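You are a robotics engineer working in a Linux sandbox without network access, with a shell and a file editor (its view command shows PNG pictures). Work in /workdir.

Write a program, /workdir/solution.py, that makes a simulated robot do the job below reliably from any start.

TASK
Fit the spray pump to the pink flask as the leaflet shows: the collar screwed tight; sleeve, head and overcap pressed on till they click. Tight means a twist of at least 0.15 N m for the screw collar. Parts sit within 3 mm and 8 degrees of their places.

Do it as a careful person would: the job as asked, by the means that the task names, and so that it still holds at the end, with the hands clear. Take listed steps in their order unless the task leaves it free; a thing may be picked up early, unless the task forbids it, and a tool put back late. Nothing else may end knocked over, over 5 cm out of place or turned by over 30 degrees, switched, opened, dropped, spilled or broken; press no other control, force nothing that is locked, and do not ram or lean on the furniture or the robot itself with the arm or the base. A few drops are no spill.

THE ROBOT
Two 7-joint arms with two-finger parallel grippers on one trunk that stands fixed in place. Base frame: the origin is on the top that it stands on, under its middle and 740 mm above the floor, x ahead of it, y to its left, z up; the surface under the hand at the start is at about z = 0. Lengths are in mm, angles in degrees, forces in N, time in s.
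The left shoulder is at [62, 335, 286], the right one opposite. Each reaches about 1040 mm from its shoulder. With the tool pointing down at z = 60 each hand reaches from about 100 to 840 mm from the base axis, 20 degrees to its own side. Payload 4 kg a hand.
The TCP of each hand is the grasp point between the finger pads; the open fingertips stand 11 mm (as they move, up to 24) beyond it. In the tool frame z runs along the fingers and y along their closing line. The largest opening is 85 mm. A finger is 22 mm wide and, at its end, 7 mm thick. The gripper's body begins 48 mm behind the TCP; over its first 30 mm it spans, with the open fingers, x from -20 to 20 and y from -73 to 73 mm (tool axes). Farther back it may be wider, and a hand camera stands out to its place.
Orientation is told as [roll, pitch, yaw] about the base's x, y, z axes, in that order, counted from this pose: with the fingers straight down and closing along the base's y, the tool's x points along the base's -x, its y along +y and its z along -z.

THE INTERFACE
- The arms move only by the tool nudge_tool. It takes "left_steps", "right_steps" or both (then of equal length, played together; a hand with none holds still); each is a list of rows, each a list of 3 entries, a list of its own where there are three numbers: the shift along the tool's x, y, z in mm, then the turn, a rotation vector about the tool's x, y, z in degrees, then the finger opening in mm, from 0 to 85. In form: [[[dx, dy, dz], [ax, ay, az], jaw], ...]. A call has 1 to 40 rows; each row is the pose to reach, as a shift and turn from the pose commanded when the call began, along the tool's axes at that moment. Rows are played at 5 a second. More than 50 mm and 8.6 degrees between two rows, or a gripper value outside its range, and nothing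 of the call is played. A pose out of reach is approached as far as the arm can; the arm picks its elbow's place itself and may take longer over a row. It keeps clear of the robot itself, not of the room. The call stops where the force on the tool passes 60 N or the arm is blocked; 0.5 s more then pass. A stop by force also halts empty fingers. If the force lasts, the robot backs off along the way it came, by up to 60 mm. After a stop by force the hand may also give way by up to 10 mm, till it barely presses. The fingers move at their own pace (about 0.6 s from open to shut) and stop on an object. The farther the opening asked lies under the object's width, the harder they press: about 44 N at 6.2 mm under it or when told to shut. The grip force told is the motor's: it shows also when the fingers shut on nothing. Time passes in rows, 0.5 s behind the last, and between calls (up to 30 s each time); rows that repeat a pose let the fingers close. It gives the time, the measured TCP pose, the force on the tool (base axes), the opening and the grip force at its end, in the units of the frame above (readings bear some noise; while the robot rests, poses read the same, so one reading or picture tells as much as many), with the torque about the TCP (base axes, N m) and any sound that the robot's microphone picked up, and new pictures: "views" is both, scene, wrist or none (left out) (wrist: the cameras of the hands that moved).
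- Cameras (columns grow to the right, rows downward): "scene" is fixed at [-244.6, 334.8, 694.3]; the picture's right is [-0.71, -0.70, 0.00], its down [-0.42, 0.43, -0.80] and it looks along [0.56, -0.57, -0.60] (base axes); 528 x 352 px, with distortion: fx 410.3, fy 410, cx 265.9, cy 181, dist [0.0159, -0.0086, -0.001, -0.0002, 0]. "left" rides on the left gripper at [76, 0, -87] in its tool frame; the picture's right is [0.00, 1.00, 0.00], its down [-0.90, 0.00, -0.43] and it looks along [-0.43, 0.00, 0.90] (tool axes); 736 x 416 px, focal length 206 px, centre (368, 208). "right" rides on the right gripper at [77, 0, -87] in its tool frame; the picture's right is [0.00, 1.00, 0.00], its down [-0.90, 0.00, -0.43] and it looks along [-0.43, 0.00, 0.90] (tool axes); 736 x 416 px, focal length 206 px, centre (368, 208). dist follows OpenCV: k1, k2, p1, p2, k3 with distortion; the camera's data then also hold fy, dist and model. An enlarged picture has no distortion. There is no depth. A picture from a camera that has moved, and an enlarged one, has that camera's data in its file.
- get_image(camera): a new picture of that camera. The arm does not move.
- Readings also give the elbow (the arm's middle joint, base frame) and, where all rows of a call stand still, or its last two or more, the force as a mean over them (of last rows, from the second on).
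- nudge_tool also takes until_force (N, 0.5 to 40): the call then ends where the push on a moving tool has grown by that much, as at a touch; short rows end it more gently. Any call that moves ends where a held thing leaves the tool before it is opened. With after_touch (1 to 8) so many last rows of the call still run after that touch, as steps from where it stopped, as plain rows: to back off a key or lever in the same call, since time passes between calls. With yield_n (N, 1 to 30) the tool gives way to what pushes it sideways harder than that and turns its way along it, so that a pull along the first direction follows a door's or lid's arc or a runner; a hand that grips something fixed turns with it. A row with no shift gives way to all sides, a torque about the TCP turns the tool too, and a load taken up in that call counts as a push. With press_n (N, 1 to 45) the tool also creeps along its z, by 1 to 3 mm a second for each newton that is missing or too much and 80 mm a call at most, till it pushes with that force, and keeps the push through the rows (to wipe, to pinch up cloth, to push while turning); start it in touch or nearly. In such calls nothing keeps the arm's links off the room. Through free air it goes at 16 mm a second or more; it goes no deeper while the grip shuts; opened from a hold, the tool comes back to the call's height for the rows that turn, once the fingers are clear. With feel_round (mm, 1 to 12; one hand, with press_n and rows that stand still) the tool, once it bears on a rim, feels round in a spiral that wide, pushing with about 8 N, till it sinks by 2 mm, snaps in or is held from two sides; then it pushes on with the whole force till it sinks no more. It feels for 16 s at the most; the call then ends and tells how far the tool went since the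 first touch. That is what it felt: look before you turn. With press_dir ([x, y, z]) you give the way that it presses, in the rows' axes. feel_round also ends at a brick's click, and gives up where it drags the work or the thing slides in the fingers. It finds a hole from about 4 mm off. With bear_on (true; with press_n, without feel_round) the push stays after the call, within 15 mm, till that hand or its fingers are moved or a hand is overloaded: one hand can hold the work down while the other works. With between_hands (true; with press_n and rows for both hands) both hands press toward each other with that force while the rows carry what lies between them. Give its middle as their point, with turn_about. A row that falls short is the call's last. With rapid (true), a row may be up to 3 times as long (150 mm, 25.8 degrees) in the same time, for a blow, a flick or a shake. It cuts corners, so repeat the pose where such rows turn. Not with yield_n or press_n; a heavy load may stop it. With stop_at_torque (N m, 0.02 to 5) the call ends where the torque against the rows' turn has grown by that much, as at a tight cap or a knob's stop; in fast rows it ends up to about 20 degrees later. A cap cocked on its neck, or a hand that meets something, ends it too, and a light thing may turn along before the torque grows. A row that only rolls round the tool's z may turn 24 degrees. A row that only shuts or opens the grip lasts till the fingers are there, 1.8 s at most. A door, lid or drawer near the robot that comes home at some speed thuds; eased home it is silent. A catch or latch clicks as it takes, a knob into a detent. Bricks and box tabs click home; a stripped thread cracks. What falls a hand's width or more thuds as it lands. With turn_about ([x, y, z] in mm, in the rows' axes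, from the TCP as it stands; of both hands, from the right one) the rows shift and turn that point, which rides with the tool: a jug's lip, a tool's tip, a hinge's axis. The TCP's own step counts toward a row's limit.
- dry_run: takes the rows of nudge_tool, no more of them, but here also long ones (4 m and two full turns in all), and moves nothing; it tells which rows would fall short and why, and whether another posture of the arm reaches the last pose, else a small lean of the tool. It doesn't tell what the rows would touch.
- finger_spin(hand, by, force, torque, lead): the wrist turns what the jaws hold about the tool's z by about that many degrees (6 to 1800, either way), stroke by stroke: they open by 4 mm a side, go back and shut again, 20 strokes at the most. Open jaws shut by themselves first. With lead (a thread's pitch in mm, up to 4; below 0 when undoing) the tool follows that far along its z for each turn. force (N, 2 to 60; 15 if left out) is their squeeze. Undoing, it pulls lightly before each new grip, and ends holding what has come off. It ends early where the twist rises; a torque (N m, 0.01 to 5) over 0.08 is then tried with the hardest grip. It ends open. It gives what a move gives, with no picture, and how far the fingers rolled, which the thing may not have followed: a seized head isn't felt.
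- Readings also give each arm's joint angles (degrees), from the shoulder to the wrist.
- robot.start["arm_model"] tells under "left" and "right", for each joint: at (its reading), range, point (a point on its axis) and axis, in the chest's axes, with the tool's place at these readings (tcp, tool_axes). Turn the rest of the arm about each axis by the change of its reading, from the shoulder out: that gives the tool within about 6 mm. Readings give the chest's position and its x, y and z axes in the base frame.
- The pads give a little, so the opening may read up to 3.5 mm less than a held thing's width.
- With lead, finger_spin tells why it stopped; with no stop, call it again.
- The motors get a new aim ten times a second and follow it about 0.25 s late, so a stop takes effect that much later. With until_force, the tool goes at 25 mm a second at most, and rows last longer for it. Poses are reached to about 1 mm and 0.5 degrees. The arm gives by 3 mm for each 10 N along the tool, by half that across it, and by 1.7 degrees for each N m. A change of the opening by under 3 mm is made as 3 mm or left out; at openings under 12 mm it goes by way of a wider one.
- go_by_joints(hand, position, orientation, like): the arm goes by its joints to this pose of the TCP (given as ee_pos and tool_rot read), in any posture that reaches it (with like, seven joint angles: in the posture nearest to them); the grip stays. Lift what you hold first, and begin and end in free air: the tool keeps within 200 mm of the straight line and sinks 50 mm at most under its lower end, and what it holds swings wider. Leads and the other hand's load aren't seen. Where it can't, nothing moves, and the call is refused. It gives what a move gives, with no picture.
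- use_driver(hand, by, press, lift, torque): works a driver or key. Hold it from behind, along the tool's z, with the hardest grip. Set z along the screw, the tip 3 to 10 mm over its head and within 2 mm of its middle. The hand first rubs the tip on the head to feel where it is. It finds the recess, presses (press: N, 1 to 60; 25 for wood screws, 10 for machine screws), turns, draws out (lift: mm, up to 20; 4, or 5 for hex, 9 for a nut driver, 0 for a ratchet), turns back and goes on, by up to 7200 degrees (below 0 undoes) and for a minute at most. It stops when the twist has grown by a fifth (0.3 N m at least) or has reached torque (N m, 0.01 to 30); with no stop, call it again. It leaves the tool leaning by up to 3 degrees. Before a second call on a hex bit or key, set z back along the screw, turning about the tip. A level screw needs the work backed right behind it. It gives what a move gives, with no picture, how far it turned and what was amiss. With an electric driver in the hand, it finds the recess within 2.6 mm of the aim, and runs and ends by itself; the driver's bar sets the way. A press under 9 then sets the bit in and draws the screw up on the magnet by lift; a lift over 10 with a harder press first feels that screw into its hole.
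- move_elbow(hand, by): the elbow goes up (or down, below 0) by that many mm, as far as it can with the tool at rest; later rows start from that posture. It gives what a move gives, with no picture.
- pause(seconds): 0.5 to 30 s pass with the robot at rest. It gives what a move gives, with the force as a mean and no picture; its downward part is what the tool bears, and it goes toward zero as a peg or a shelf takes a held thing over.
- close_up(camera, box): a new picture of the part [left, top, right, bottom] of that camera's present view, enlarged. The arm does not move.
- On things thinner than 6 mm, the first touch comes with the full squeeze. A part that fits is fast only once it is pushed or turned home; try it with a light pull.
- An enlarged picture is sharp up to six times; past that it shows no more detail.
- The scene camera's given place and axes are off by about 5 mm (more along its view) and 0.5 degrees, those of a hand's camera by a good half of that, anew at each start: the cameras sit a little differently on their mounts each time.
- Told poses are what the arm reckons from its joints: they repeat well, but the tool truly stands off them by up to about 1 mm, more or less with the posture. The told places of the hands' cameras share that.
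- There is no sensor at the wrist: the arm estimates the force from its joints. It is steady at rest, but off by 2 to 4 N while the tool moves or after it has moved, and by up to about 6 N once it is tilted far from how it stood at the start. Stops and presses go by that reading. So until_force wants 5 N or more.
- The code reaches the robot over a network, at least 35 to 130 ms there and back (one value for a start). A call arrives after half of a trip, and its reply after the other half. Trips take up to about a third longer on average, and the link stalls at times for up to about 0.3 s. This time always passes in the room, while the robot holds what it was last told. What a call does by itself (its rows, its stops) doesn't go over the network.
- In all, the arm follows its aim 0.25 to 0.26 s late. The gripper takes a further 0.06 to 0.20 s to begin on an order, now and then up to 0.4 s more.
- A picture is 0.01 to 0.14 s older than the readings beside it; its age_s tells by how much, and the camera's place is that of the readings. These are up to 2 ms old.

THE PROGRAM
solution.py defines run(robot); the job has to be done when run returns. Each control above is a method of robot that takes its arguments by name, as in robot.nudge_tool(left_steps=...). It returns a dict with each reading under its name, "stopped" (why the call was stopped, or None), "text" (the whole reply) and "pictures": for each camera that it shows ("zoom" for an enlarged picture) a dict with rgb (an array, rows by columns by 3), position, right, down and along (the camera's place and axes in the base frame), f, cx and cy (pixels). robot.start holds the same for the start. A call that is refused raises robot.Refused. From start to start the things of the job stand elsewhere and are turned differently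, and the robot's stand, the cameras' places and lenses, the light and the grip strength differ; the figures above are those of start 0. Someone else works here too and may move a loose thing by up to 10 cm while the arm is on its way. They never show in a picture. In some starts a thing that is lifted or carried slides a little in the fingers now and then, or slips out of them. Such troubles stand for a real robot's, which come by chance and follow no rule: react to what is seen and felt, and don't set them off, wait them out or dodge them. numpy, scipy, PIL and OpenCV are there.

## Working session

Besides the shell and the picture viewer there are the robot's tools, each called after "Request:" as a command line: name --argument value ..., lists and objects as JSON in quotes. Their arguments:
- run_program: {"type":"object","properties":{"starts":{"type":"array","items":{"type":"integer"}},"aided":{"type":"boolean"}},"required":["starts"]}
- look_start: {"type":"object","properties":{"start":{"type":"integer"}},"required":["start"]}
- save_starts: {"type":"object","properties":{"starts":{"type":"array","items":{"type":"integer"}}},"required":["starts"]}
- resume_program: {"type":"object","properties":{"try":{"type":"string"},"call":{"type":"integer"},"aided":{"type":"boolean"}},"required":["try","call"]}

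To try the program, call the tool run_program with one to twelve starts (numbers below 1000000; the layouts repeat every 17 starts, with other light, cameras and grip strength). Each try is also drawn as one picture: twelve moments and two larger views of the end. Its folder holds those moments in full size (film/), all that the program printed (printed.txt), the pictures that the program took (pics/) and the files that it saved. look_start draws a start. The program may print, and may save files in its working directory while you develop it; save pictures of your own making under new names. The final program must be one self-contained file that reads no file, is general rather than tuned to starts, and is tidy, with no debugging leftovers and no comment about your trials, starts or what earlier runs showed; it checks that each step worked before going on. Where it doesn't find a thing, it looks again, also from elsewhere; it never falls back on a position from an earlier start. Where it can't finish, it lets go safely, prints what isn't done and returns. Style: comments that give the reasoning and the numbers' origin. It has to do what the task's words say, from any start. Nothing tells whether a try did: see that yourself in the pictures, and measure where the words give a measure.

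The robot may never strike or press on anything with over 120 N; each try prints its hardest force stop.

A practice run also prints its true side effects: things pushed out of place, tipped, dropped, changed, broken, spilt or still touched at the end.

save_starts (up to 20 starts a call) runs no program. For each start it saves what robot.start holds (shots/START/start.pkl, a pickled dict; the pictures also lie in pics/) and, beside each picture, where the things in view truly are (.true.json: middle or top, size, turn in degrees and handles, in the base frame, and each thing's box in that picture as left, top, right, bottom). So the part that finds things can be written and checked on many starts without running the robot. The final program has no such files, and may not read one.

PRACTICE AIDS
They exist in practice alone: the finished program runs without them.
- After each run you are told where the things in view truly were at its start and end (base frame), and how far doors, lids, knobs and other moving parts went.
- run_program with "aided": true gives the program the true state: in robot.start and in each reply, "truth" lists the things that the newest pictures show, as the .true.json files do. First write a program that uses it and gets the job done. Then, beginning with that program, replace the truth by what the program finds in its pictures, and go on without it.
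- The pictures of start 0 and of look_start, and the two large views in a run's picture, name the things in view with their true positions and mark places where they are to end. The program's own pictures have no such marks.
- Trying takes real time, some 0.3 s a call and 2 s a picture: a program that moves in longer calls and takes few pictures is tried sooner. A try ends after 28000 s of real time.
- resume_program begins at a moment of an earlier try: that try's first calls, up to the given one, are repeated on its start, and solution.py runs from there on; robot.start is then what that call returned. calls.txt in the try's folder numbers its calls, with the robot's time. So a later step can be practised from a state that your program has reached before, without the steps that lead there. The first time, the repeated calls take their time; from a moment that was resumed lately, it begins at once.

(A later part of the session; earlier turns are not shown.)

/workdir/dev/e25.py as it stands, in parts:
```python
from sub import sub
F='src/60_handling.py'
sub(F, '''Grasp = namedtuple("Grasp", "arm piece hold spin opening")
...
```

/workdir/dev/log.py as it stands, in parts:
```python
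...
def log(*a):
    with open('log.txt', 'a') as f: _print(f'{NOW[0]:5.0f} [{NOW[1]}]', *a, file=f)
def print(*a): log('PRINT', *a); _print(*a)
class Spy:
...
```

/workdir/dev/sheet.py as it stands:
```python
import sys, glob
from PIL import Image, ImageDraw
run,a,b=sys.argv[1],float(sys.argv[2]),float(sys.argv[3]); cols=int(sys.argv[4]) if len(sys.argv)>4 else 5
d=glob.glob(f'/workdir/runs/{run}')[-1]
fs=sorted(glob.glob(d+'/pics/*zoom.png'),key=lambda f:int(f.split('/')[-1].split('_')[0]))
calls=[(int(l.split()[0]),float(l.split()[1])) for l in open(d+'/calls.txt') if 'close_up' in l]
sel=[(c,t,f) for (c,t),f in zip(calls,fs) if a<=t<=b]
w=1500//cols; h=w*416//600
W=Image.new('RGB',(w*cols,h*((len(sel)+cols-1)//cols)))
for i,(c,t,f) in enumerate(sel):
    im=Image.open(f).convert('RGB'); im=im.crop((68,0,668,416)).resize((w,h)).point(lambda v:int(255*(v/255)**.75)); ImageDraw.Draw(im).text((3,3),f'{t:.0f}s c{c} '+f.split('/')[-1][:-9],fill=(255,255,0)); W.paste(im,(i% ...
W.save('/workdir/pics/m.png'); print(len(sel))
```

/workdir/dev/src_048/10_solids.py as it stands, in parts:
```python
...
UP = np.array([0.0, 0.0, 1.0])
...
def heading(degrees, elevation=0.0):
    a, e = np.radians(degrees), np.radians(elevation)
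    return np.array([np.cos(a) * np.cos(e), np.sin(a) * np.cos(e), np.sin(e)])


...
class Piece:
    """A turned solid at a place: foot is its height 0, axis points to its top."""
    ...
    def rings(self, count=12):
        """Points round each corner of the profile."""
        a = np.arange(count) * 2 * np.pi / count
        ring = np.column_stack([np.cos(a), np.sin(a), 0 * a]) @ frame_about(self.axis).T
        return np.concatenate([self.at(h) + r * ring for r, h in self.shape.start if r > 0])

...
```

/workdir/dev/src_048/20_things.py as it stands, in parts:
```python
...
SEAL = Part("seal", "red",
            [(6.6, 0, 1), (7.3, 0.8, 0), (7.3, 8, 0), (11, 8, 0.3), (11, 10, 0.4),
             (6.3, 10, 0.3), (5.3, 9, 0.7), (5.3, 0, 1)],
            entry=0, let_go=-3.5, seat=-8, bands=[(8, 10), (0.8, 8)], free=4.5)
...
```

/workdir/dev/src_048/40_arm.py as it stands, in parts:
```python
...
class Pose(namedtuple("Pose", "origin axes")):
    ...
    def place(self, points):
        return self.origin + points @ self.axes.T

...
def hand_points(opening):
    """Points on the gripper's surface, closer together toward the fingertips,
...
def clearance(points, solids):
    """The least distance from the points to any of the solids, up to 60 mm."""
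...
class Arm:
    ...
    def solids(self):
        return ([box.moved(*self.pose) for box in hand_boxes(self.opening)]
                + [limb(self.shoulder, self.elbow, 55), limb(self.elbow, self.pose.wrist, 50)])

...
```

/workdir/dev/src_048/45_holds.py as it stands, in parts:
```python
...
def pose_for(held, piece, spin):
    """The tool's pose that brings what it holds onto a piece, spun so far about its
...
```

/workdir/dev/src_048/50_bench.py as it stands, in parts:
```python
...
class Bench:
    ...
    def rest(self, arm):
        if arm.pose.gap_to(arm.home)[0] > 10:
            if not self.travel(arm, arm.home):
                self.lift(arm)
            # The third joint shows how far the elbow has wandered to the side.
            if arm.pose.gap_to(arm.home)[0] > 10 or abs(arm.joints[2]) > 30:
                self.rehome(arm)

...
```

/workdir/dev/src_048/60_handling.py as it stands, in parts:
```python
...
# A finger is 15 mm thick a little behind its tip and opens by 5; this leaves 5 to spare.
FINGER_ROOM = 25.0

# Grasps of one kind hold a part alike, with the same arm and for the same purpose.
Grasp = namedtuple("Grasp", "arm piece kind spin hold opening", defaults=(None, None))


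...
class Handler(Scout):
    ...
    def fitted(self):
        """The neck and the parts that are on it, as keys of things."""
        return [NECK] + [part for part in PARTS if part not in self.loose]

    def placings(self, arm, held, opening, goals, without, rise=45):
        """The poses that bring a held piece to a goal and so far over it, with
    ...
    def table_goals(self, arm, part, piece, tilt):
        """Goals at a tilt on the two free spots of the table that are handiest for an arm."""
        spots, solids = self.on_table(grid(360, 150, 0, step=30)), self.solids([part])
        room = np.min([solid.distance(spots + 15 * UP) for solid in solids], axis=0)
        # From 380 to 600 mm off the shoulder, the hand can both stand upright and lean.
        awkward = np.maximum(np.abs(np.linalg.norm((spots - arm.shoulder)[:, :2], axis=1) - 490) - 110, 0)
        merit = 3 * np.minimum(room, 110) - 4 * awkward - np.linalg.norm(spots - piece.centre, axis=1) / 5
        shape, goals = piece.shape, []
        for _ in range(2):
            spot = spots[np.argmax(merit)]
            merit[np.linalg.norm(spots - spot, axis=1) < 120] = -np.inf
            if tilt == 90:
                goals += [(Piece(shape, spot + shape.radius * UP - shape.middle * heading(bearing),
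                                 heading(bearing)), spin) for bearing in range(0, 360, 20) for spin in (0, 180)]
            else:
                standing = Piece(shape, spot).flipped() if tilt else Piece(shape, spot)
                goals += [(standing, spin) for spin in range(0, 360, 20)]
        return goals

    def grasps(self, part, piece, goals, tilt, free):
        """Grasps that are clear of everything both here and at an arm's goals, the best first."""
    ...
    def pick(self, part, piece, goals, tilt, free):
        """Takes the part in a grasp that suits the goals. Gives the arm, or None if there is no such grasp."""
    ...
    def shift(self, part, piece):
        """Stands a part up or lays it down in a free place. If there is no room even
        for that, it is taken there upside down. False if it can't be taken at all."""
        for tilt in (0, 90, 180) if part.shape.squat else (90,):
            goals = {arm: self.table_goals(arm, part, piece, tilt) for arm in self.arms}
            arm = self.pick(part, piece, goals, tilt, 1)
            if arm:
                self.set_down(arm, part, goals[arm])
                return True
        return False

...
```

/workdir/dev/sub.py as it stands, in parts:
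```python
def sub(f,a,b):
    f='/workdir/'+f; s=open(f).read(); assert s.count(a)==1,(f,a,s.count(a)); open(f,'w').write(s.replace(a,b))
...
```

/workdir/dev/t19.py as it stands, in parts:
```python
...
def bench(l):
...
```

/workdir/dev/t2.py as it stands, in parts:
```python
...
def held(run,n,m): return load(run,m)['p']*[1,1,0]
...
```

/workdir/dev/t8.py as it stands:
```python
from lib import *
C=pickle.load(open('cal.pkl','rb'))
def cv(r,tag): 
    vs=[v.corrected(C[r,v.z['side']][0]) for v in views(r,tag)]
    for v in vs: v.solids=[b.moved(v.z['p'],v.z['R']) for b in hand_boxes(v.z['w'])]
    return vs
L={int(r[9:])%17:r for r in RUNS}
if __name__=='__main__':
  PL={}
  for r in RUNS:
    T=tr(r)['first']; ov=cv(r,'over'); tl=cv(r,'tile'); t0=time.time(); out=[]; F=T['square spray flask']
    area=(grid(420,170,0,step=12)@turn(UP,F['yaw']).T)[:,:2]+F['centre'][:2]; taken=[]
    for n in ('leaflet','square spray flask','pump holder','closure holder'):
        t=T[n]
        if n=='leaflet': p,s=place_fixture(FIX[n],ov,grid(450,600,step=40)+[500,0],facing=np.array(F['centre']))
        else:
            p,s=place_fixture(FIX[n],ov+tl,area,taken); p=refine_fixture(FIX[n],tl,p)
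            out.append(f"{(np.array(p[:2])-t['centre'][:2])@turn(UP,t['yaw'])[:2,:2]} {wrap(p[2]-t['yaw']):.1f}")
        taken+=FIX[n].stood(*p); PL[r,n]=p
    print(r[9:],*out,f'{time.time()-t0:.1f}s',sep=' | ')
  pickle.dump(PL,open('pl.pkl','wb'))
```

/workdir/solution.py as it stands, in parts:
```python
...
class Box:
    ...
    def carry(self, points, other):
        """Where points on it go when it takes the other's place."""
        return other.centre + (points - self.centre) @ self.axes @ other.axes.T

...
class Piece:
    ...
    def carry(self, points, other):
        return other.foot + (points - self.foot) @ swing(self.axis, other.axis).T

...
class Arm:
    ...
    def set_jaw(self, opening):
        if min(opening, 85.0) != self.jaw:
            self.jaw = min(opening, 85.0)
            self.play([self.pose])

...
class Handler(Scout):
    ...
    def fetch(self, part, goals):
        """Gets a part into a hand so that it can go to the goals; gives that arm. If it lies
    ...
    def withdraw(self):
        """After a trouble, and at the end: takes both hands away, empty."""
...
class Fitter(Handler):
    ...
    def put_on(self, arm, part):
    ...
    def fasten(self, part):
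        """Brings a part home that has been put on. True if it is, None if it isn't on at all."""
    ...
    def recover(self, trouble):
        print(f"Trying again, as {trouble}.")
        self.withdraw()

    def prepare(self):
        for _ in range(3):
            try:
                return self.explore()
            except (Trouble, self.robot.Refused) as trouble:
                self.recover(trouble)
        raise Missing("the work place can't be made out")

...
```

View /workdir/pics/m.png

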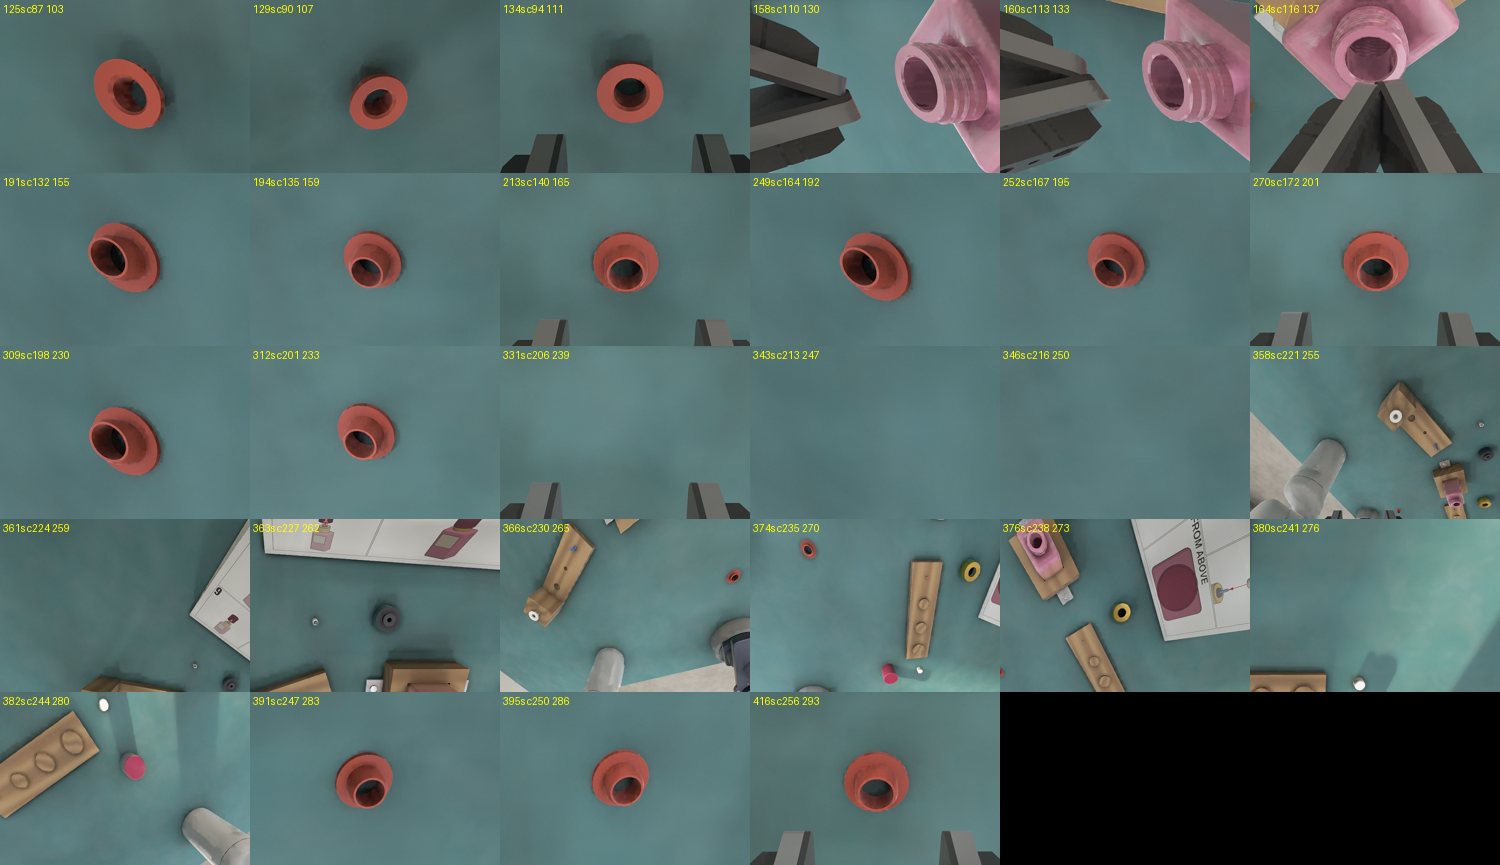

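```bash
cd /workdir && export OMP_NUM_THREADS=1 && python3 dev/sheet.py 048_start117 1000 1500 8; cat src/45_holds.py; cat dev/t56.py | head -60
```

```text
24


# ---------------------------------------------------------------------------
# Ways to hold a part
# ---------------------------------------------------------------------------

# held is the piece in the tool frame; the pads touch it at width, and must open past span.
Hold = namedtuple("Hold", "cost held width span")


def holds(part, lean, tilt, free):
    """The ways to hold a part whose axis leans so many degrees from the fingers'
    line toward the camera, the surest first.

    Once the part is held at a tilt (0 is upright, 90 lying, 180 upside down), it must
    stand out under the pads by free mm.
    """
    shape, (c, s, _) = part.shape, heading(lean)
    axis, across = np.array([s, 0, -c]), np.array([c, 0, s])
    down = {0: -axis, 90: across * np.sign(s + 1e-9), 180: axis}[tilt]
    step = float(np.clip(Piece(shape, UP).size / 25, 0.75, 2))
    found = []
    for rank, (low, high) in enumerate(part.bands):
        width = 2 * shape.radius_at((low + high) / 2)
        tip = fingertip(width)
        # The pad is this core with a rim of 4 mm.
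        core, middle = Box((-7, -50, tip - 34), (7, 50, tip - 4)), np.array([0, 0, tip - 7])
        slides = grid(14, 0, 14 + (high - low) / 2, step=step)
        feet = middle + slides[:, :1] * across + (slides[:, 2:] - (low + high) / 2) * axis
        # Slide them all a little, so that one row of them leaves just enough free.
        spare = feet @ down + (Piece(shape, 0 * UP, axis).rings() @ down).max() \
            - (core.corners() @ down).max() - 4 - free
        slack = spare[spare > 0].min(initial=step)
        feet, spare = feet - slack * down, spare - slack
        touching = feet[:, None] + np.linspace(low, high, 21)[:, None] * axis
        inside = 4 - core.distance(touching)
        lengths = (inside > 1).mean(1) * (high - low)
        for i in np.flatnonzero((lengths >= min(high - low, 4)) & (spare > -0.01)):
            cost = (0.8 * (lean != 0) + 2 * rank + 3 * max(1 - lengths[i] / min(high - low, 11), 0)
                    + 0.5 * max(4.5 - inside[i].max(), 0)
                    + 0.06 * np.linalg.norm(touching[i, inside[i] > 1].mean(0) - middle))
            found.append(Hold(cost, Piece(shape, feet[i], axis), width, 2 * shape.radius))
    return sorted(found, key=lambda hold: hold.cost)


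def end_holds(part, sign):
    """A part that lies close along a block can still be taken by its ends."""
    shape, axis = part.shape, heading(90 * sign)
    # So far off the pads' middle, it is flush with the side of a finger.
    edge = max(12 - shape.radius, 3)
    # The fingertips stay over the table by lift.
    return [Hold(2 + 0.1 * (lift + abs(x)), Piece(shape, [x, 0, fingertip(shape.high) - shape.radius + lift]
                                                  - shape.high / 2 * axis, axis), shape.high, shape.high)
            for lift in ((2, 5) if shape.squat else (0.5, 1.5)) for x in (0, -edge, edge)]


def pose_for(held, piece, spin):
    """The tool's pose that brings what it holds onto a piece, spun so far about its
    axis. At no spin the fingers close level, and point down if they hold it by its ends."""
    def frame(axis, closing):
        normal = unit(np.cross(axis, closing))
        return np.column_stack([axis, normal, np.cross(axis, normal)])

    level = np.cross(UP, piece.axis) if abs(piece.axis[2]) < 0.999 else heading(0)
    across = heading(90) if abs(held.axis[1]) < 0.7 else np.cross(-UP, held.axis)
    axes = frame(piece.axis, turn(piece.axis, spin) @ level) @ frame(held.axis, across).T
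    return Pose(piece.foot - axes @ held.foot, axes)
import sys
from t19 import *
def poses(p, xy):
    s=p.shape; o=np.append(xy,0.); out={}
    if p not in (BODY,): out['up']=Piece(s,o); out['inv']=Piece(s,o+s.high*UP,-UP)
    for b in (20,140,260):
        el={SEAL:30,BODY:6,PISTON:-3,COLLAR:0}.get(p,0)
        pc=Piece(s,o,heading(b,el)); pc=pc.shifted(o-pc.centre); pc=pc.shifted(-UP*pc.rings(24)[:,2].min()); out[f'ly{b}']=pc
    return out
def job(a):
    l,pi,xy=a; p=PARTS[pi]; b,P=bench(l)
    for q in PARTS[:pi]: b.loose.remove(q); b.things[q]=[Piece(q.shape,b.rim+q.seat*UP)]
    out=[]
    for n,pc in poses(p,xy).items():
        if clearance(pc.rings(),b.solids([p]))<1: continue
        chain=''
        for _ in range(4):
            b.things[p]=[pc]
            name,g=first(b,p,pc)
            if not g: chain+='!!'; break
            chain+=name
            if name=='F': break
            goals=b.table_goals(g.arm,p,pc,{'S':0,'L':90,'I':180}[name])
            c,pose=next(b.placings(g.arm,g.hold.held,g.opening,goals,b.fitted()+[p]),(None,None))
            if pose is None: chain+='?'; break
            pc=g.hold.held.moved(*pose)
            if p is SEAL and name=='L': pc=Piece(p.shape,pc.foot,heading(azimuth(pc.axis),30)); pc=pc.shifted(-UP*pc.rings(24)[:,2].min())
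        out.append(f'{n}:{chain}')
    return f'{p.name:9s} {xy} '+' '.join(out)
if __name__=='__main__':
    from multiprocessing import Pool
    parts=[int(c) for c in sys.argv[1]]
    with Pool(2) as Q:
        for r in Q.imap(job,[(10,pi,xy) for pi in parts for xy in eval(sys.argv[2])]): print(r,flush=True)
```

View /workdir/pics/m.png

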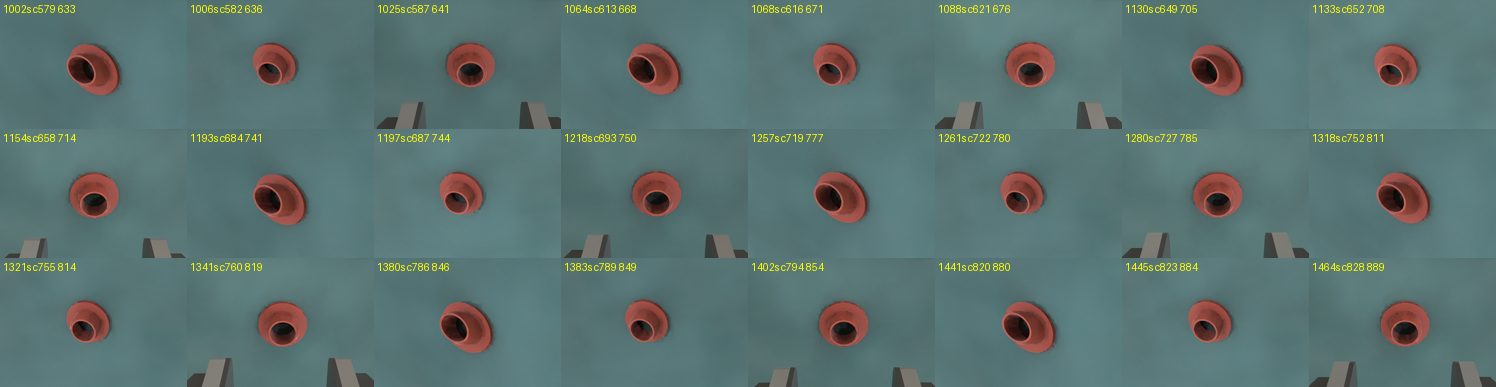

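```bash
cd /workdir/dev && export OMP_NUM_THREADS=1 && cat t19.py | head -50; cat > t72.py <<'EOF'
from t19 import *
b,P=bench(15)
p=SEAL
for xy in ((182,-54),(200,60),(250,-20)):
    pc=Piece(p.shape,[*xy,p.shape.high],-UP); b.things[p]=[pc]
    for tilt in (0,90,180):
        t0=time.time()
        goals={arm:b.table_goals(arm,p,pc,tilt) for arm in b.arms}
        gs=list(itertools.islice(b.grasps(p,pc,goals,tilt,1),3))
        print(xy,tilt,round(time.time()-t0,1))
        for g in gs:
            pose=pose_for(g.hold.held,g.piece,g.spin)
            c,pl=next(b.placings(g.arm,g.hold.held,g.opening,goals[g.arm],b.fitted()+[p]),(None,None))
            print('   ',g.arm.side,g.kind[-1],'w',g.hold.width,'held',g.hold.held.foot,g.hold.held.axis,'picktilt',round(pose.tilt),'place',None if pl is None else (pl.origin,round(pl.tilt)))
EOF
python3 t72.py
```

```text
from t8 import *
PL=pickle.load(open('pl.pkl','rb')); RR=pickle.load(open('rec.pkl','rb'))
class R:
    def __init__(s,l): s.start=pickle.load(open(f'/workdir/shots/{l}/start.pkl','rb'))
def bench(l):
    r=L[l]; T=tr(r)['first']; b=Fitter(R(l))
    for n,f in FIX.items(): b.stand(f,np.array(T[n]['centre'][:2]+[T[n]['yaw']]))
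    b.stand(WALLS,b.places[FLASK]); b.rim=np.append(b.places[FLASK][:2],RIM); b.things[NECK]=[Piece(NECK,b.rim)]
    P={}
    for n,p in NAMES.items():
        pc=Piece(p.shape,*RR[r][n]); t=tr(r)['last'][n]
        if l==7 and p is SLEEVE: pc=Piece(p.shape,T[n]['centre'][:2]+[0.])
        else: pc=pc.shifted(np.array(t['centre'])-pc.at(p.shape.high/2) if (l,p)!=(6,HEAD) else 0)
        z=pc.rings(24)[:,2].min(); lv=np.array([0,8,12,16]); pc=pc.shifted(UP*(lv-z)[np.argmin(abs(lv-z))])
        P[p]=pc; b.things[p]=[pc]
    return b,P
def first(b,p,pc):
    g=b.goals(p)
    for name,goals,lying,free in (('F',{a:g for a in b.arms},0,p.free),('S',{a:b.table_goals(a,p,pc,0) for a in b.arms},0,1),('L',{a:b.table_goals(a,p,pc,90) for a in b.arms},90,1),('I',{a:b.table_goals(a,p,pc,180) for a in b.arms},180,1))[::1 if p.shape.squat else 2]:
        gr=next(b.grasps(p,pc,goals,lying,free),None)
        if gr: return name,gr
    return None,None
def job(l):
    b,P=bench(l); out=[]
    for p in PARTS:
        t0=time.time(); name,g=first(b,p,P[p])
        if g:
            pose=pose_for(g.hold.held,g.piece,g.spin); h=g.hold.held; lean=np.degrees(np.arctan2(h.axis[0],-h.axis[2]))
            room=Hands(g.hold.width,g.opening).room(pose,b.solids([p])); low=pose.place(hand_points(g.hold.width))[:,2].min()
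            if l==1 or name!='F' or abs(lean)>1 or room<5 or g.hold.cost>1 or pose.tilt>2: out.append(f"{p.name} {name}{g.arm.side[0]} a{lean:.0f} t{pose.tilt:.0f} c{g.hold.cost:.1f} x{h.centre[0]:.1f} room{room:.1f} low{low:.1f} {time.time()-t0:.0f}s")
        else: out.append(p.name+f' NONE {time.time()-t0:.0f}s')
        b.loose.remove(p); b.things[p]=[Piece(p.shape,b.rim+p.seat*UP)]
    return l,out
if __name__=='__main__':
    from multiprocessing import Pool
    with Pool(2) as Q:
        for l,out in Q.imap(job,range(17)): print(l,*out,sep=' | ')
(182, -54) 0 0.7
(182, -54) 90 7.8
    left -120 w 14.6 held [-4.61  0.   20.19] [-0.87  0.    0.5 ] picktilt 60 place (array([209.74, -66.86,  26.18]), 30)
    left -120 w 14.6 held [-4.61  0.   20.19] [-0.87  0.    0.5 ] picktilt 60 place (array([209.74, -66.86,  26.18]), 30)
(182, -54) 180 1.3
    left 180 w 14.6 held [-0.   0.  16.4] [0. 0. 1.] picktilt 0 place (array([ 200. , -170. ,   26.4]), 0)
    left 180 w 14.6 held [-0.   0.  16.4] [0. 0. 1.] picktilt 0 place (array([ 200. , -170. ,   26.4]), 0)
    left 180 w 14.6 held [-0.   0.  16.4] [0. 0. 1.] picktilt 0 place (array([ 200. , -170. ,   26.4]), 0)
(200, 60) 0 0.7
(200, 60) 90 6.4
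    right -120 w 14.6 held [-4.61  0.   20.19] [-0.87  0.    0.5 ] picktilt 60 place (array([203.38,  89.18,  26.18]), 30)
(200, 60) 180 1.4
    right 180 w 14.6 held [-0.   0.  16.4] [0. 0. 1.] picktilt 0 place (array([200. ,  70. ,  26.4]), 0)
    right 180 w 14.6 held [-0.   0.  16.4] [0. 0. 1.] picktilt 0 place (array([200. ,  70. ,  26.4]), 0)
    right 180 w 14.6 held [-0.   0.  16.4] [0. 0. 1.] picktilt 0 place (array([200. ,  70. ,  26.4]), 0)
(250, -20) 0 0.7
(250, -20) 90 6.3
(250, -20) 180 1.6
    left 180 w 14.6 held [-0.   0.  16.4] [0. 0. 1.] picktilt 0 place (array([200. , -50. ,  26.4]), 0)
    left 180 w 14.6 held [-0.   0.  16.4] [0. 0. 1.] picktilt 0 place (array([200. , -50. ,  26.4]), 0)
    left 180 w 14.6 held [-0.   0.  16.4] [0. 0. 1.] picktilt 0 place (array([200. , -50. ,  26.4]), 0)
```

```bash
cd /workdir && ls runs/048_start117/; ls runs/048_start117/film; cat src/40_arm.py
```

```text
calls.txt
film
film.png
pics
printed.txt
solution.py
00_0s.png
01_93s.png
02_154s.png
03_309s.png
04_590s.png
05_813s.png
06_1114s.png
07_1372s.png
08_1876s.png
09_2557s.png
10_2836s.png
11_3147s.png


# ---------------------------------------------------------------------------
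# The arms
# ---------------------------------------------------------------------------

# The tool's axes with the fingers straight down, at zero roll, pitch and yaw.
DOWN = np.diag([-1.0, 1.0, -1.0])
# From the arm model: shoulder to elbow, elbow to wrist, wrist to TCP.
UPPER_ARM, FOREARM, HAND = 421.0, 314.0, 310.0
# The arm gives by 3 mm for each 10 N along the tool.
STIFFNESS = 10 / 3
# A push fit takes 45 N at most, and the robot stops at 60.
FIRM = 50.0


class Pose(namedtuple("Pose", "origin axes")):
    """Where a tool is; the columns of axes are its x, y and z."""

    def shifted(self, by):
        return Pose(self.origin + by, self.axes)

    def raised_to(self, z):
        return self.shifted(UP * max(z - self.origin[2], 0))

    def place(self, points):
        return self.origin + points @ self.axes.T

    def step_to(self, other):
        """The shift and the rotation vector to another pose, in this one's axes."""
        spin = Rotation.from_matrix(self.axes.T @ other.axes).as_rotvec(degrees=True)
        return self.axes.T @ (other.origin - self.origin), spin

    def gap_to(self, other):
        return [float(np.linalg.norm(v)) for v in self.step_to(other)]

    @property
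    def wrist(self):
        return self.origin - HAND * self.axes[:, 2]

    @property
    def tilt(self):
        return angle(self.axes[:, 2], -UP)


def fingertip(opening):
    """How far the fingertips stand beyond the TCP (measured on the table top)."""
    return float(np.interp(opening, [0, 12, 25, 40, 60, 85], [24, 24.5, 24.1, 22.8, 19.1, 11]))


def hand_boxes(opening):
    """The gripper in the tool frame, from its data and from pictures of it."""
    tip, y = fingertip(opening), opening / 2
    # The palm, the body, the block on its back, the camera, the module over that, and the wrist.
    boxes = [Box((-13, -43, -101), (13, 43, -50)), Box((-38, -38, -250), (38, 38, -101)),
             Box((-55, -17, -122), (-30, 17, -83)), Box((38, -14, -128), (101, 14, -83)),
             Box((36, -47, -168), (81, 47, -140)), Box((-48, -48, -HAND - 45), (48, 48, -250))]
    # Each finger's inner and outer links, its backing and its pad.
    for side in (1, -1):
        boxes += [Box((-20, side * min(y + 2, 8), -85), (20, side * (y + 15), tip - 58)),
                  Box((-15, side * (y + 2), tip - 58), (15, side * (y + 24), tip - 36)),
                  Box((-14, side * (y + 24), tip - 58), (14, side * (y + 31), tip - 42)),
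                  Box((-13, side * 30, -85), (13, side * (63 + y / 4), tip - 58)),
                  Box((-7.5, side * (y + 7), tip - 36), (7.5, side * (y + 15), tip - 4)),
                  Box((-11, side * y, tip - 38), (11, side * (y + 7), tip))]
    return boxes


def hand_points(opening):
    """Points on the gripper's surface, closer together toward the fingertips,
    whose corners are rounded by 4 mm."""
    tip = fingertip(opening)
    points = np.concatenate([box.surface(2.3 + (tip - box.centre[2]) / 9) for box in hand_boxes(opening)])
    corner = np.column_stack([np.abs(points[:, 0]) - 7, points[:, 2] - tip + 4])
    at = (corner > 0).all(1)
    rounded = 4 * unit(corner[at])
    points[at, 0] = np.sign(points[at, 0]) * (7 + rounded[:, 0])
    points[at, 2] = tip - 4 + rounded[:, 1]
    return points


def limb(a, b, radius):
    length = np.linalg.norm(b - a)
    return Box((-radius, -radius, 0), (radius, radius, length), a, frame_about(unit(b - a)))


def clearance(points, solids):
    """The least distance from the points to any of the solids, up to 60 mm."""
    least, low, high = 60.0, points.min(0), points.max(0)
    for solid in solids:
        near = points[((points > solid.least - least) & (points < solid.most + least)).all(1)] \
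            if ((low < solid.most + least) & (high > solid.least - least)).all() else ()
        if len(near):
            least = min(least, solid.distance(near).min())
    return least


def line(a, b, step):
    """Poses along the straight way from one pose to another."""
    shift, spin = a.step_to(b)
    count = max(1, int(np.ceil(max(np.linalg.norm(shift) / step, np.linalg.norm(spin) / 6))))
    return [Pose(a.place(k * shift), a.axes @ Rotation.from_rotvec(k * spin, degrees=True).as_matrix())
            for k in np.arange(1, count + 1) / count]


class Arm:
    def __init__(self, robot, side):
        self.robot, self.side = robot, side
        self.outward = 1 if side == "left" else -1
        self.shoulder = np.array([60.0, 330.0 * self.outward, 286.0])
        self.clicked = False
        self.read(robot.start)
        self.jaw = min(self.opening, 85.0)
        # What it holds, as a piece in the tool frame.
        self.held = None
        camera = View.of(robot.start["pictures"][side])
        self.mount = camera.but(eye=self.pose.axes.T @ (camera.eye - self.pose.origin),
                                axes=self.pose.axes.T @ camera.axes)
        self.camera_error, self.table = np.zeros(6), table_tint(camera.rgb)
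        # High on its own side, out of the other arm's way, the wrist in mid-range.
        self.home = Pose(self.shoulder * [1, 1, 0] + [400, 20 * self.outward, 400], turn(UP, 180) @ DOWN)

    def read(self, reply):
        def value(name):
            return np.array(reply[f"{self.side}_{name}"], float)

        spin = Rotation.from_euler("xyz", value("tool_rot"), degrees=True).as_matrix()
        self.pose = Pose(value("ee_pos"), spin @ DOWN)
        self.opening, self.force = float(value("gripper_width")), value("force")
        self.elbow, self.joints = value("elbow"), value("joint angles")
        self.clicked |= any(sound in str(reply.get("heard")) for sound in ("snap", "click"))
        return reply

    def solids(self):
        return ([box.moved(*self.pose) for box in hand_boxes(self.opening)]
                + [limb(self.shoulder, self.elbow, 55), limb(self.elbow, self.pose.wrist, 50)])

    def posture(self, pose):
        """The elbow's place, the wrist's bend and its roll at a pose if the elbow
        stays up, or None if that is beyond the joints' ranges."""
        span = pose.wrist - self.shoulder
        length = np.linalg.norm(span)
        if not 255 < length < UPPER_ARM + FOREARM - 8 or np.hypot(*span[:2]) < 150:
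            return None
        span /= length
        along = (UPPER_ARM ** 2 - FOREARM ** 2 + length ** 2) / (2 * length)
        elbow = self.shoulder + along * span + np.sqrt(UPPER_ARM ** 2 - along ** 2) * unit(UP - span * span[2])
        x, y, z = unit(pose.wrist - elbow) @ pose.axes
        bend, roll = np.degrees([np.arccos(z), np.arctan2(-y, x)])
        # A straight wrist has to whirl round for the smallest turn of the tool.
        return (elbow, bend, roll) if 18 < bend < 113 else None

    def strain(self, pose):
        """0 for an easy pose, more toward the joints' limits, infinite beyond."""
        posture = self.posture(pose)
        if posture is None or abs(posture[2]) > 160:
            return np.inf
        elbow, bend, roll = posture
        span = pose.wrist - self.shoulder
        # Once the upper arm stands upright, the elbow may swing out to either side.
        ahead = (elbow - self.shoulder) @ unit(span * [1, 1, 0])
        return (abs(roll) / 300 + max(abs(roll) - 120, 0) / 15 + max(28 - bend, bend - 101, 0) / 10
                + max(np.linalg.norm(span) - 690, 0) / 25 + max(60 - ahead, 0) / 40)

    def outline(self, pose, hand):
        """Points on the hand and the forearm at a pose; hand has the former in the tool frame."""
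        forearm = limb(self.posture(pose)[0], pose.wrist, 45)
        return np.concatenate([pose.place(hand), forearm.surface(60)])

    def arc(self, a, b):
        """Poses from a to b that swing round the shoulder, as the first joint does,
        and roll the wrist the way that keeps off its stop. None if out of range."""
        ends = [self.posture(pose) for pose in (a, b)]
        if None in ends:
            return None
        spans = [(pose.wrist - self.shoulder) * [1, 1, 0] for pose in (a, b)]
        bearing, radii = azimuth(spans[0]), np.linalg.norm(spans, axis=1)
        sweep = wrap(azimuth(spans[1]) - bearing)
        first, last = turn(UP, -bearing) @ a.axes, turn(UP, -bearing - sweep) @ b.axes
        lean = Rotation.from_matrix(swing(first[:, 2], last[:, 2]))
        least_roll = azimuth(((lean.as_matrix() @ first).T @ last)[:, 0])

        def pose_at(k, roll):
            axes = (turn(UP, bearing + k * sweep) @ Rotation.from_rotvec(k * lean.as_rotvec()).as_matrix()
                    @ first @ turn(UP, k * roll))
            origin = (self.shoulder + heading(bearing + k * sweep) * np.interp(k, [0, 1], radii)
                      + HAND * axes[:, 2])
            return Pose(np.append(origin[:2], a.origin[2] + k * (b.origin[2] - a.origin[2])), axes)

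        for roll in (least_roll, least_roll - 360 * np.sign(least_roll)):
            poses = [pose_at(k, roll) for k in np.linspace(0, 1, 13)]
            postures = [self.posture(pose) for pose in poses]
            if None not in postures and np.abs(np.diff([p[2] for p in postures])).max() < 90:
                # Rows may be 50 mm and 8.6 degrees apart.
                steps = np.max([p.gap_to(q) for p, q in zip(poses, poses[1:])], axis=0) / [45, 8]
                count = max(int(np.ceil(12 * steps.max())), 1)
                return [pose_at(k / count, roll) for k in range(1, count + 1)]
        return None

    def over(self, pose, height):
        """A pose raised to a height, and drawn toward the shoulder if it would be out of reach."""
        pose = pose.raised_to(height)
        span = pose.wrist - self.shoulder
        reach = np.sqrt(max((UPPER_ARM + FOREARM - 20) ** 2 - span[2] ** 2, 0))
        return pose.shifted(-unit(span * [1, 1, 0]) * max(np.hypot(*span[:2]) - reach, 0))

    def route(self, goal, solids):
        """The lowest way up, over and down to a pose that keeps clear of the solids."""
        hand = hand_points(self.jaw)[::5]
        # The arm cuts corners by some millimetres, and a load may slide down by 12.
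        tip, berth = (self.held.rings(), 27) if self.held else (hand[hand[:, 2] > fingertip(self.jaw) - 5], 15)
        hand = np.concatenate([hand, tip])
        lower, upper = sorted((self.pose.origin[2], goal.origin[2]))
        for height in [*np.arange(lower, upper - 20, 70), *(upper + np.array([0, 40, 90, 160, 250]))]:
            a, b = self.over(self.pose, height), self.over(goal, height)
            across = self.arc(a, b)
            if across is None:
                continue
            # Something as small as the pump's head could be passed through between two rows.
            swept = [pose.place(tip) for ends in zip([a] + across, across) for pose in line(*ends, 12)]
            if clearance(np.concatenate(swept), solids) < berth:
                continue
            up, down = line(self.pose, a, 35), line(b, goal, 35)
            checks = [(pose, 15) for pose in across] + [(pose, 0) for pose in up[1:] + down]
            if all(self.posture(pose) and clearance(self.outline(pose, hand), solids) > margin
                   for pose, margin in checks):
                return up + across + down
        return None

    def rows(self, base, poses):
        return [[v.tolist() for v in base.step_to(pose)] + [float(self.jaw)] for pose in poses]

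    def can_follow(self, poses, then=()):
        """Asks the robot itself, which knows where its elbow will go."""
        poses = poses[::-(len(poses) // 36 + 1)][::-1] + list(then)
        reply = self.robot.dry_run(**{f"{self.side}_steps": self.rows(self.pose, poses)})
        return "fall short" not in reply["text"]

    def play(self, poses, rest=2, **options):
        """Runs through the poses, and rests some rows for the arm to catch up."""
        poses, base = poses + poses[-1:] * rest, self.pose
        for first in range(0, len(poses), 40):
            batch = poses[first:first + 40]
            reply = self.read(self.robot.nudge_tool(
                **{f"{self.side}_steps": self.rows(base, batch)}, **options))
            if reply["stopped"]:
                break
            base = batch[-1]
        return reply

    def follow(self, poses):
        reply = self.play(poses)
        distance, turned = self.pose.gap_to(poses[-1])
        if reply["stopped"] or distance > 12 or turned > 4:
            why = (reply["stopped"] or "out of reach").split(";")[0].split(": ")[-1]
            raise Trouble(f"the {self.side} hand did not get where it should ({why})")

    def settle(self, goal):
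        """Takes out what a move has left over, which may be a millimetre."""
        for _ in range(3):
            distance, turned = self.pose.gap_to(goal)
            if distance < 0.35 and turned < 0.25:
                break
            self.follow(line(self.pose, goal, 15))

    def feel(self, goal, force):
        """Goes straight to a pose at 7 mm/s; False if it meets so much force on the way.

        At that pace the stop's lag of 0.25 s adds 6 N. Each leg starts from the
        measured pose, so that the hand does not wander off the line.
        """
        poses, free = line(self.pose, goal, 1.4), self.force
        for first in range(0, len(poses), 8):
            reply = self.play(poses[first:first + 8], rest=1, until_force=force)
            if reply["stopped"] or np.linalg.norm(self.force - free) > force:
                return False
        return True

    def push(self, goal, enough):
        """Presses down toward a pose, 8 N more at a time, till it is there or till
        enough(force) says so. Then it eases off. Gives the force that it got to."""
        free, borne = self.force, 0.0
        for _ in range(40):
            way = goal.origin - self.pose.origin
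            if way[2] > -0.4 or borne > FIRM or enough(borne):
                break
            # The joints move in jumps of about a millimetre, so it steers by halves.
            step = [*way[:2] / 2, -min(8 / STIFFNESS, 0.6 - way[2], (FIRM + 1.5 - borne) / STIFFNESS)]
            if self.play([Pose(self.pose.origin + step, goal.axes)], rest=1)["stopped"]:
                break
            borne = (self.force - free)[2]
        self.ease(free)
        return borne

    def ease(self, free):
        """Takes off what the tool has come to bear since the force read free.
        Else the arm would spring as the fingers open, and tip the part."""
        borne = (self.force - free)[2]
        if borne > 4:
            self.play([self.pose.shifted(borne / STIFFNESS * UP)], rest=1)

    def gripping(self):
        """Whether something keeps the fingers from the opening that they were told."""
        return self.opening > self.jaw + 1.2

    def set_jaw(self, opening):
        if min(opening, 85.0) != self.jaw:
            self.jaw = min(opening, 85.0)
            self.play([self.pose])

    def back_off(self, distance):
        """Draws the hand back along its fingers, slowly at first."""
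        near, far = (self.pose.shifted(-d * self.pose.axes[:, 2]) for d in (distance / 3, distance))
        self.play(line(self.pose, near, 6) + line(near, far, 15))

    def camera(self, pose=None):
        pose = pose or self.pose
        return self.mount.but(eye=pose.place(self.mount.eye), axes=pose.axes @ self.mount.axes)

    def picture(self, points=None, margin=0):
        """A picture, enlarged so that it holds the points with a margin (mm) round them."""
        camera = self.camera()
        whole = np.array(camera.rgb.shape[1::-1])
        low, high = np.zeros(2), whole
        if points is not None:
            pixels = camera.project((points[:, None] + margin * np.vstack([np.eye(3), -np.eye(3)])).reshape(-1, 3))
            low, high = pixels.min(0), pixels.max(0)
        # Past six times an enlargement shows no more.
        size = np.ceil(whole * np.clip(((high - low) / whole).max(), 1 / 6, 1))
        corner = np.clip(np.rint((low + high - size) / 2), 0, whole - size)
        box = [int(v) for v in (*corner, *(corner + size))]
        view = View.of(self.robot.close_up(camera=self.side, box=box)["pictures"]["zoom"])
        tint = table_tint(view.rgb)
        self.table = view.table = self.table if tint is None else tint
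        return view.corrected(self.camera_error)
```

```bash
cd /workdir/dev && export OMP_NUM_THREADS=1 && cat > e31.py <<'EOF'
from sub import sub
f='src/60_handling.py'
sub(f,'''FINGER_ROOM = 25.0
''','''FINGER_ROOM = 25.0
# The seal's plug is too short for a hold in which its flange would reach the table before
# the fingertips do. So it is laid on its side from this many mm higher, and falls the rest.
FALL = {SEAL: 4.0}
''')
sub(f,'''                goals += [(Piece(shape, spot + shape.radius * UP - shape.middle * heading(bearing),
                                 heading(bearing)), spin) for bearing in range(0, 360, 20) for spin in (0, 180)]
''','''                middle = spot + (shape.radius + FALL.get(part, 0)) * UP
                goals += [(Piece(shape, middle - shape.middle * heading(bearing), heading(bearing)), spin)
                          for bearing in range(0, 360, 20) for spin in (0, 180)]
''')
sub(f,'''            arm = self.pick(part, piece, goals, tilt, 1)
''','''            arm = self.pick(part, piece, goals, tilt, 1 - FALL.get(part, 0) * (tilt == 90))
''')
EOF
python3 e31.py && cat > t73.py <<'EOF'
from t19 import *
def job(a):
    l,xy=a; b,P=bench(l); p=SEAL; out=[]
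    pc=Piece(p.shape,[*xy,p.shape.high],-UP); b.things[p]=[pc]
    if clearance(pc.rings(),b.solids([p]))<1: return f'{xy} blocked'
    t0=time.time(); goals={arm:b.table_goals(arm,p,pc,90) for arm in b.arms}
    gs=list(itertools.islice(b.grasps(p,pc,goals,90,-3),30))
    for g in gs[:3]:
        pose=pose_for(g.hold.held,g.piece,g.spin)
        c,pl=next(b.placings(g.arm,g.hold.held,g.opening,goals[g.arm],b.fitted()+[p]),(None,None))
        low=pose.place(hand_points(g.hold.width))[:,2].min()
        out.append(f"{g.arm.side[0]}{g.kind[-1]} w{g.hold.width:.0f} c{g.hold.cost:.1f} low{low:.1f} t{pose.tilt:.0f}>{None if pl is None else round(pl.tilt)}")
    return f'{xy} n{len(gs)} '+' | '.join(out)+f' {time.time()-t0:.0f}s'
if __name__=='__main__':
    from multiprocessing import Pool
    with Pool(2) as Q:
        for r in Q.imap(job,[(15,xy) for xy in ((182,-54),(200,60),(250,-20),(200,-170),(200,200),(270,100),(430,60),(400,-300),(200,-400),(450,400))]): print(r,flush=True)
EOF
python3 t73.py
```

```text
(182, -54) n23 l135 w15 c4.1 low2.4 t45>45 | l135 w15 c4.1 low2.4 t45>45 | l135 w15 c4.1 low2.4 t45>45 13s
(200, 60) n19 r135 w15 c4.1 low2.4 t45>45 | r135 w15 c4.1 low2.4 t45>45 | r135 w15 c4.1 low2.4 t45>45 11s
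(250, -20) n19 r135 w15 c4.1 low2.4 t45>45 | r135 w15 c4.1 low2.4 t45>45 | r135 w15 c4.1 low2.4 t45>45 10s
(200, -170) n30 l135 w15 c4.1 low2.4 t45>45 | l135 w15 c4.1 low2.4 t45>45 | l135 w15 c4.1 low2.4 t45>45 12s
(200, 200) n19 r135 w15 c4.1 low2.4 t45>45 | r135 w15 c4.1 low2.4 t45>45 | r135 w15 c4.1 low2.4 t45>45 10s
(270, 100) n12 r135 w15 c4.1 low2.4 t45>45 | r135 w15 c4.1 low2.4 t45>45 | r135 w15 c4.1 low2.4 t45>45 11s
(430, 60) n11 r135 w15 c4.1 low2.4 t45>45 | r135 w15 c4.3 low3.3 t45>45 | r-135 w15 c4.1 low2.4 t45>45 12s
(400, -300) n28 l-135 w15 c4.1 low2.4 t45>45 | l-135 w15 c4.1 low2.4 t45>45 | l135 w15 c4.1 low2.4 t45>45 12s
(200, -400) n21 l-135 w15 c4.1 low2.4 t45>45 | r135 w15 c4.1 low2.4 t45>45 | r135 w15 c4.1 low2.4 t45>45 9s
(450, 400) n21 r-135 w15 c4.1 low2.4 t45>45 | r-120 w15 c4.1 low3.0 t60>30 | r-135 w15 c4.1 low2.4 t45>45 9s
```

```bash
cd /workdir && tail -30 dev/log.py; cat dev/drop.py; cat dev/build.sh; sed -n 205,212p runs/048_start117/calls.txt
```

```text
    if r is None: log('pick NONE', part.name, lying, free)
    return r
Fitter.pick = pick
_look = Fitter.look
def look(s, arm, points, *a, **k):
    r = _look(s, arm, points, *a, **k)
    if r is None: log('look NONE', arm.side, points.mean(0))
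    return r
Fitter.look = look
_play = Arm.play
def play(s, poses, rest=2, **o):
    r = _play(s, poses, rest, **o)
    if (rest == 1 and not o) or (o and np.linalg.norm(s.force) > 6): log(f'      {s.pose.origin} F{s.force}')
    return r
Arm.play = play
_sampled = sampled
_sii = Fitter.spring_is_in
def spring_is_in(s):
    global sampled
    got = []
    def sampled(*a): got.append(_sampled(*a)); return got[-1]
    r = _sii(s); sampled = _sampled
    if got: log('   bore', np.percentile(got[-2][0], [10, 30, 50, 70, 90]), np.median(got[-1][0]), (got[-2][0] < .3 * np.median(got[-1][0])).mean())
    return r
Fitter.spring_is_in = spring_is_in
_run = run
def run(robot):
    try: _run(Spy(robot))
    except Exception as e: log('CRASH', traceback.format_exc()); _print('CRASH', repr(e)[:100])
    log('END cpu', time.process_time())

# ---- DEV: lets go on the way now and then, to practise the recovery
DRNG = np.random.default_rng(); DROPPED = set(); CARRYING = [None]
_carry = Fitter.carry
def carry(s, arm, goals, rise):
    CARRYING[0] = s.part if s.part not in DROPPED and goals[0][0].foot[2] > 15 and np.linalg.norm((goals[0][0].foot - s.rim)[:2]) < 5 else None
    if CARRYING[0]: DROPPED.add(s.part)
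    if DRNG.random() > .6: CARRYING[0] = None
    try: return _carry(s, arm, goals, rise)
    finally: CARRYING[0] = None
Fitter.carry = carry
_follow = Arm.follow
def follow(s, poses):
    if not (CARRYING[0] and s.held): return _follow(s, poses)
    part, CARRYING[0] = CARRYING[0], None
    k = len(poses) if DRNG.random() < .2 else int(DRNG.integers(1, len(poses) + 1))
    poses = (poses + poses[-1:] * 6)[:k + 4 + 2 * (k == len(poses))]
    if len(poses) > 40: _follow(s, poses[:-30]); poses = poses[-30:]
    rows = s.rows(s.pose, poses)
    for r in rows[-4:]: r[2] = min(s.opening + 12, 85.)
    s.read(s.robot.nudge_tool(**{f"{s.side}_steps": rows}))
    s.play([s.pose]); log('DROP', part.name, brief(s.pose), s.opening)
    raise Trouble('DROPPED')
Arm.follow = follow
#!/bin/bash
# build.sh [extra dev files] -> solution.py
cd /workdir; cat src/*.py "$@" > solution.py; python3 -m py_compile solution.py && wc -l solution.py
205 331.2 s nudge_tool
206 331.3 s close_up
207 332.7 s nudge_tool
208 334.7 s nudge_tool
209 334.7 s dry_run
210 338.9 s nudge_tool
211 339.1 s dry_run
212 342.8 s nudge_tool
```

```bash
cd /workdir && cat > dev/xseal.py <<'EOF'

# ---- DEV: from a resumed moment, fetch the seal and let it fall again, several times
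def run(robot):
    robot = Spy(robot); st = dict(robot.pause(seconds=0.5)); st['pictures'] = {s: robot.get_image(camera=s)['pictures'][s] for s in ('left', 'right')}
    st['pictures']['scene'] = robot.get_image(camera='scene')['pictures']['scene']
    robot.start = st; f = Fitter(robot); f.prepare(); rng = np.random.default_rng(3)
    for trial in range(3):
        f.failed, f.dead_ends = [], set()
        for attempt in range(5):
            try:
                arm = f.fetch(SEAL, f.goals(SEAL)); break
            except Trouble as t: f.recover(t)
        else: print('NOT FETCHED', trial); break
        print('fetched', trial, attempt); log('FETCHED', trial, attempt)
        if trial == 2: 
            f.put_on(arm, SEAL); print('home', f.fasten(SEAL)); break
        spot = np.array([[215., 20, 0], [230., 170, 0]][trial])
        f.carry(arm, [(Piece(SEAL.shape, spot + 110 * UP), s) for s in range(0, 360, 20)], 10)
        arm.held = None; arm.set_jaw(50); f.spots[SEAL] = [spot + 5 * UP]; f.withdraw()
    f.withdraw()
EOF
dev/build.sh dev/log.py dev/xseal.py
```

```text
2566 solution.py
```

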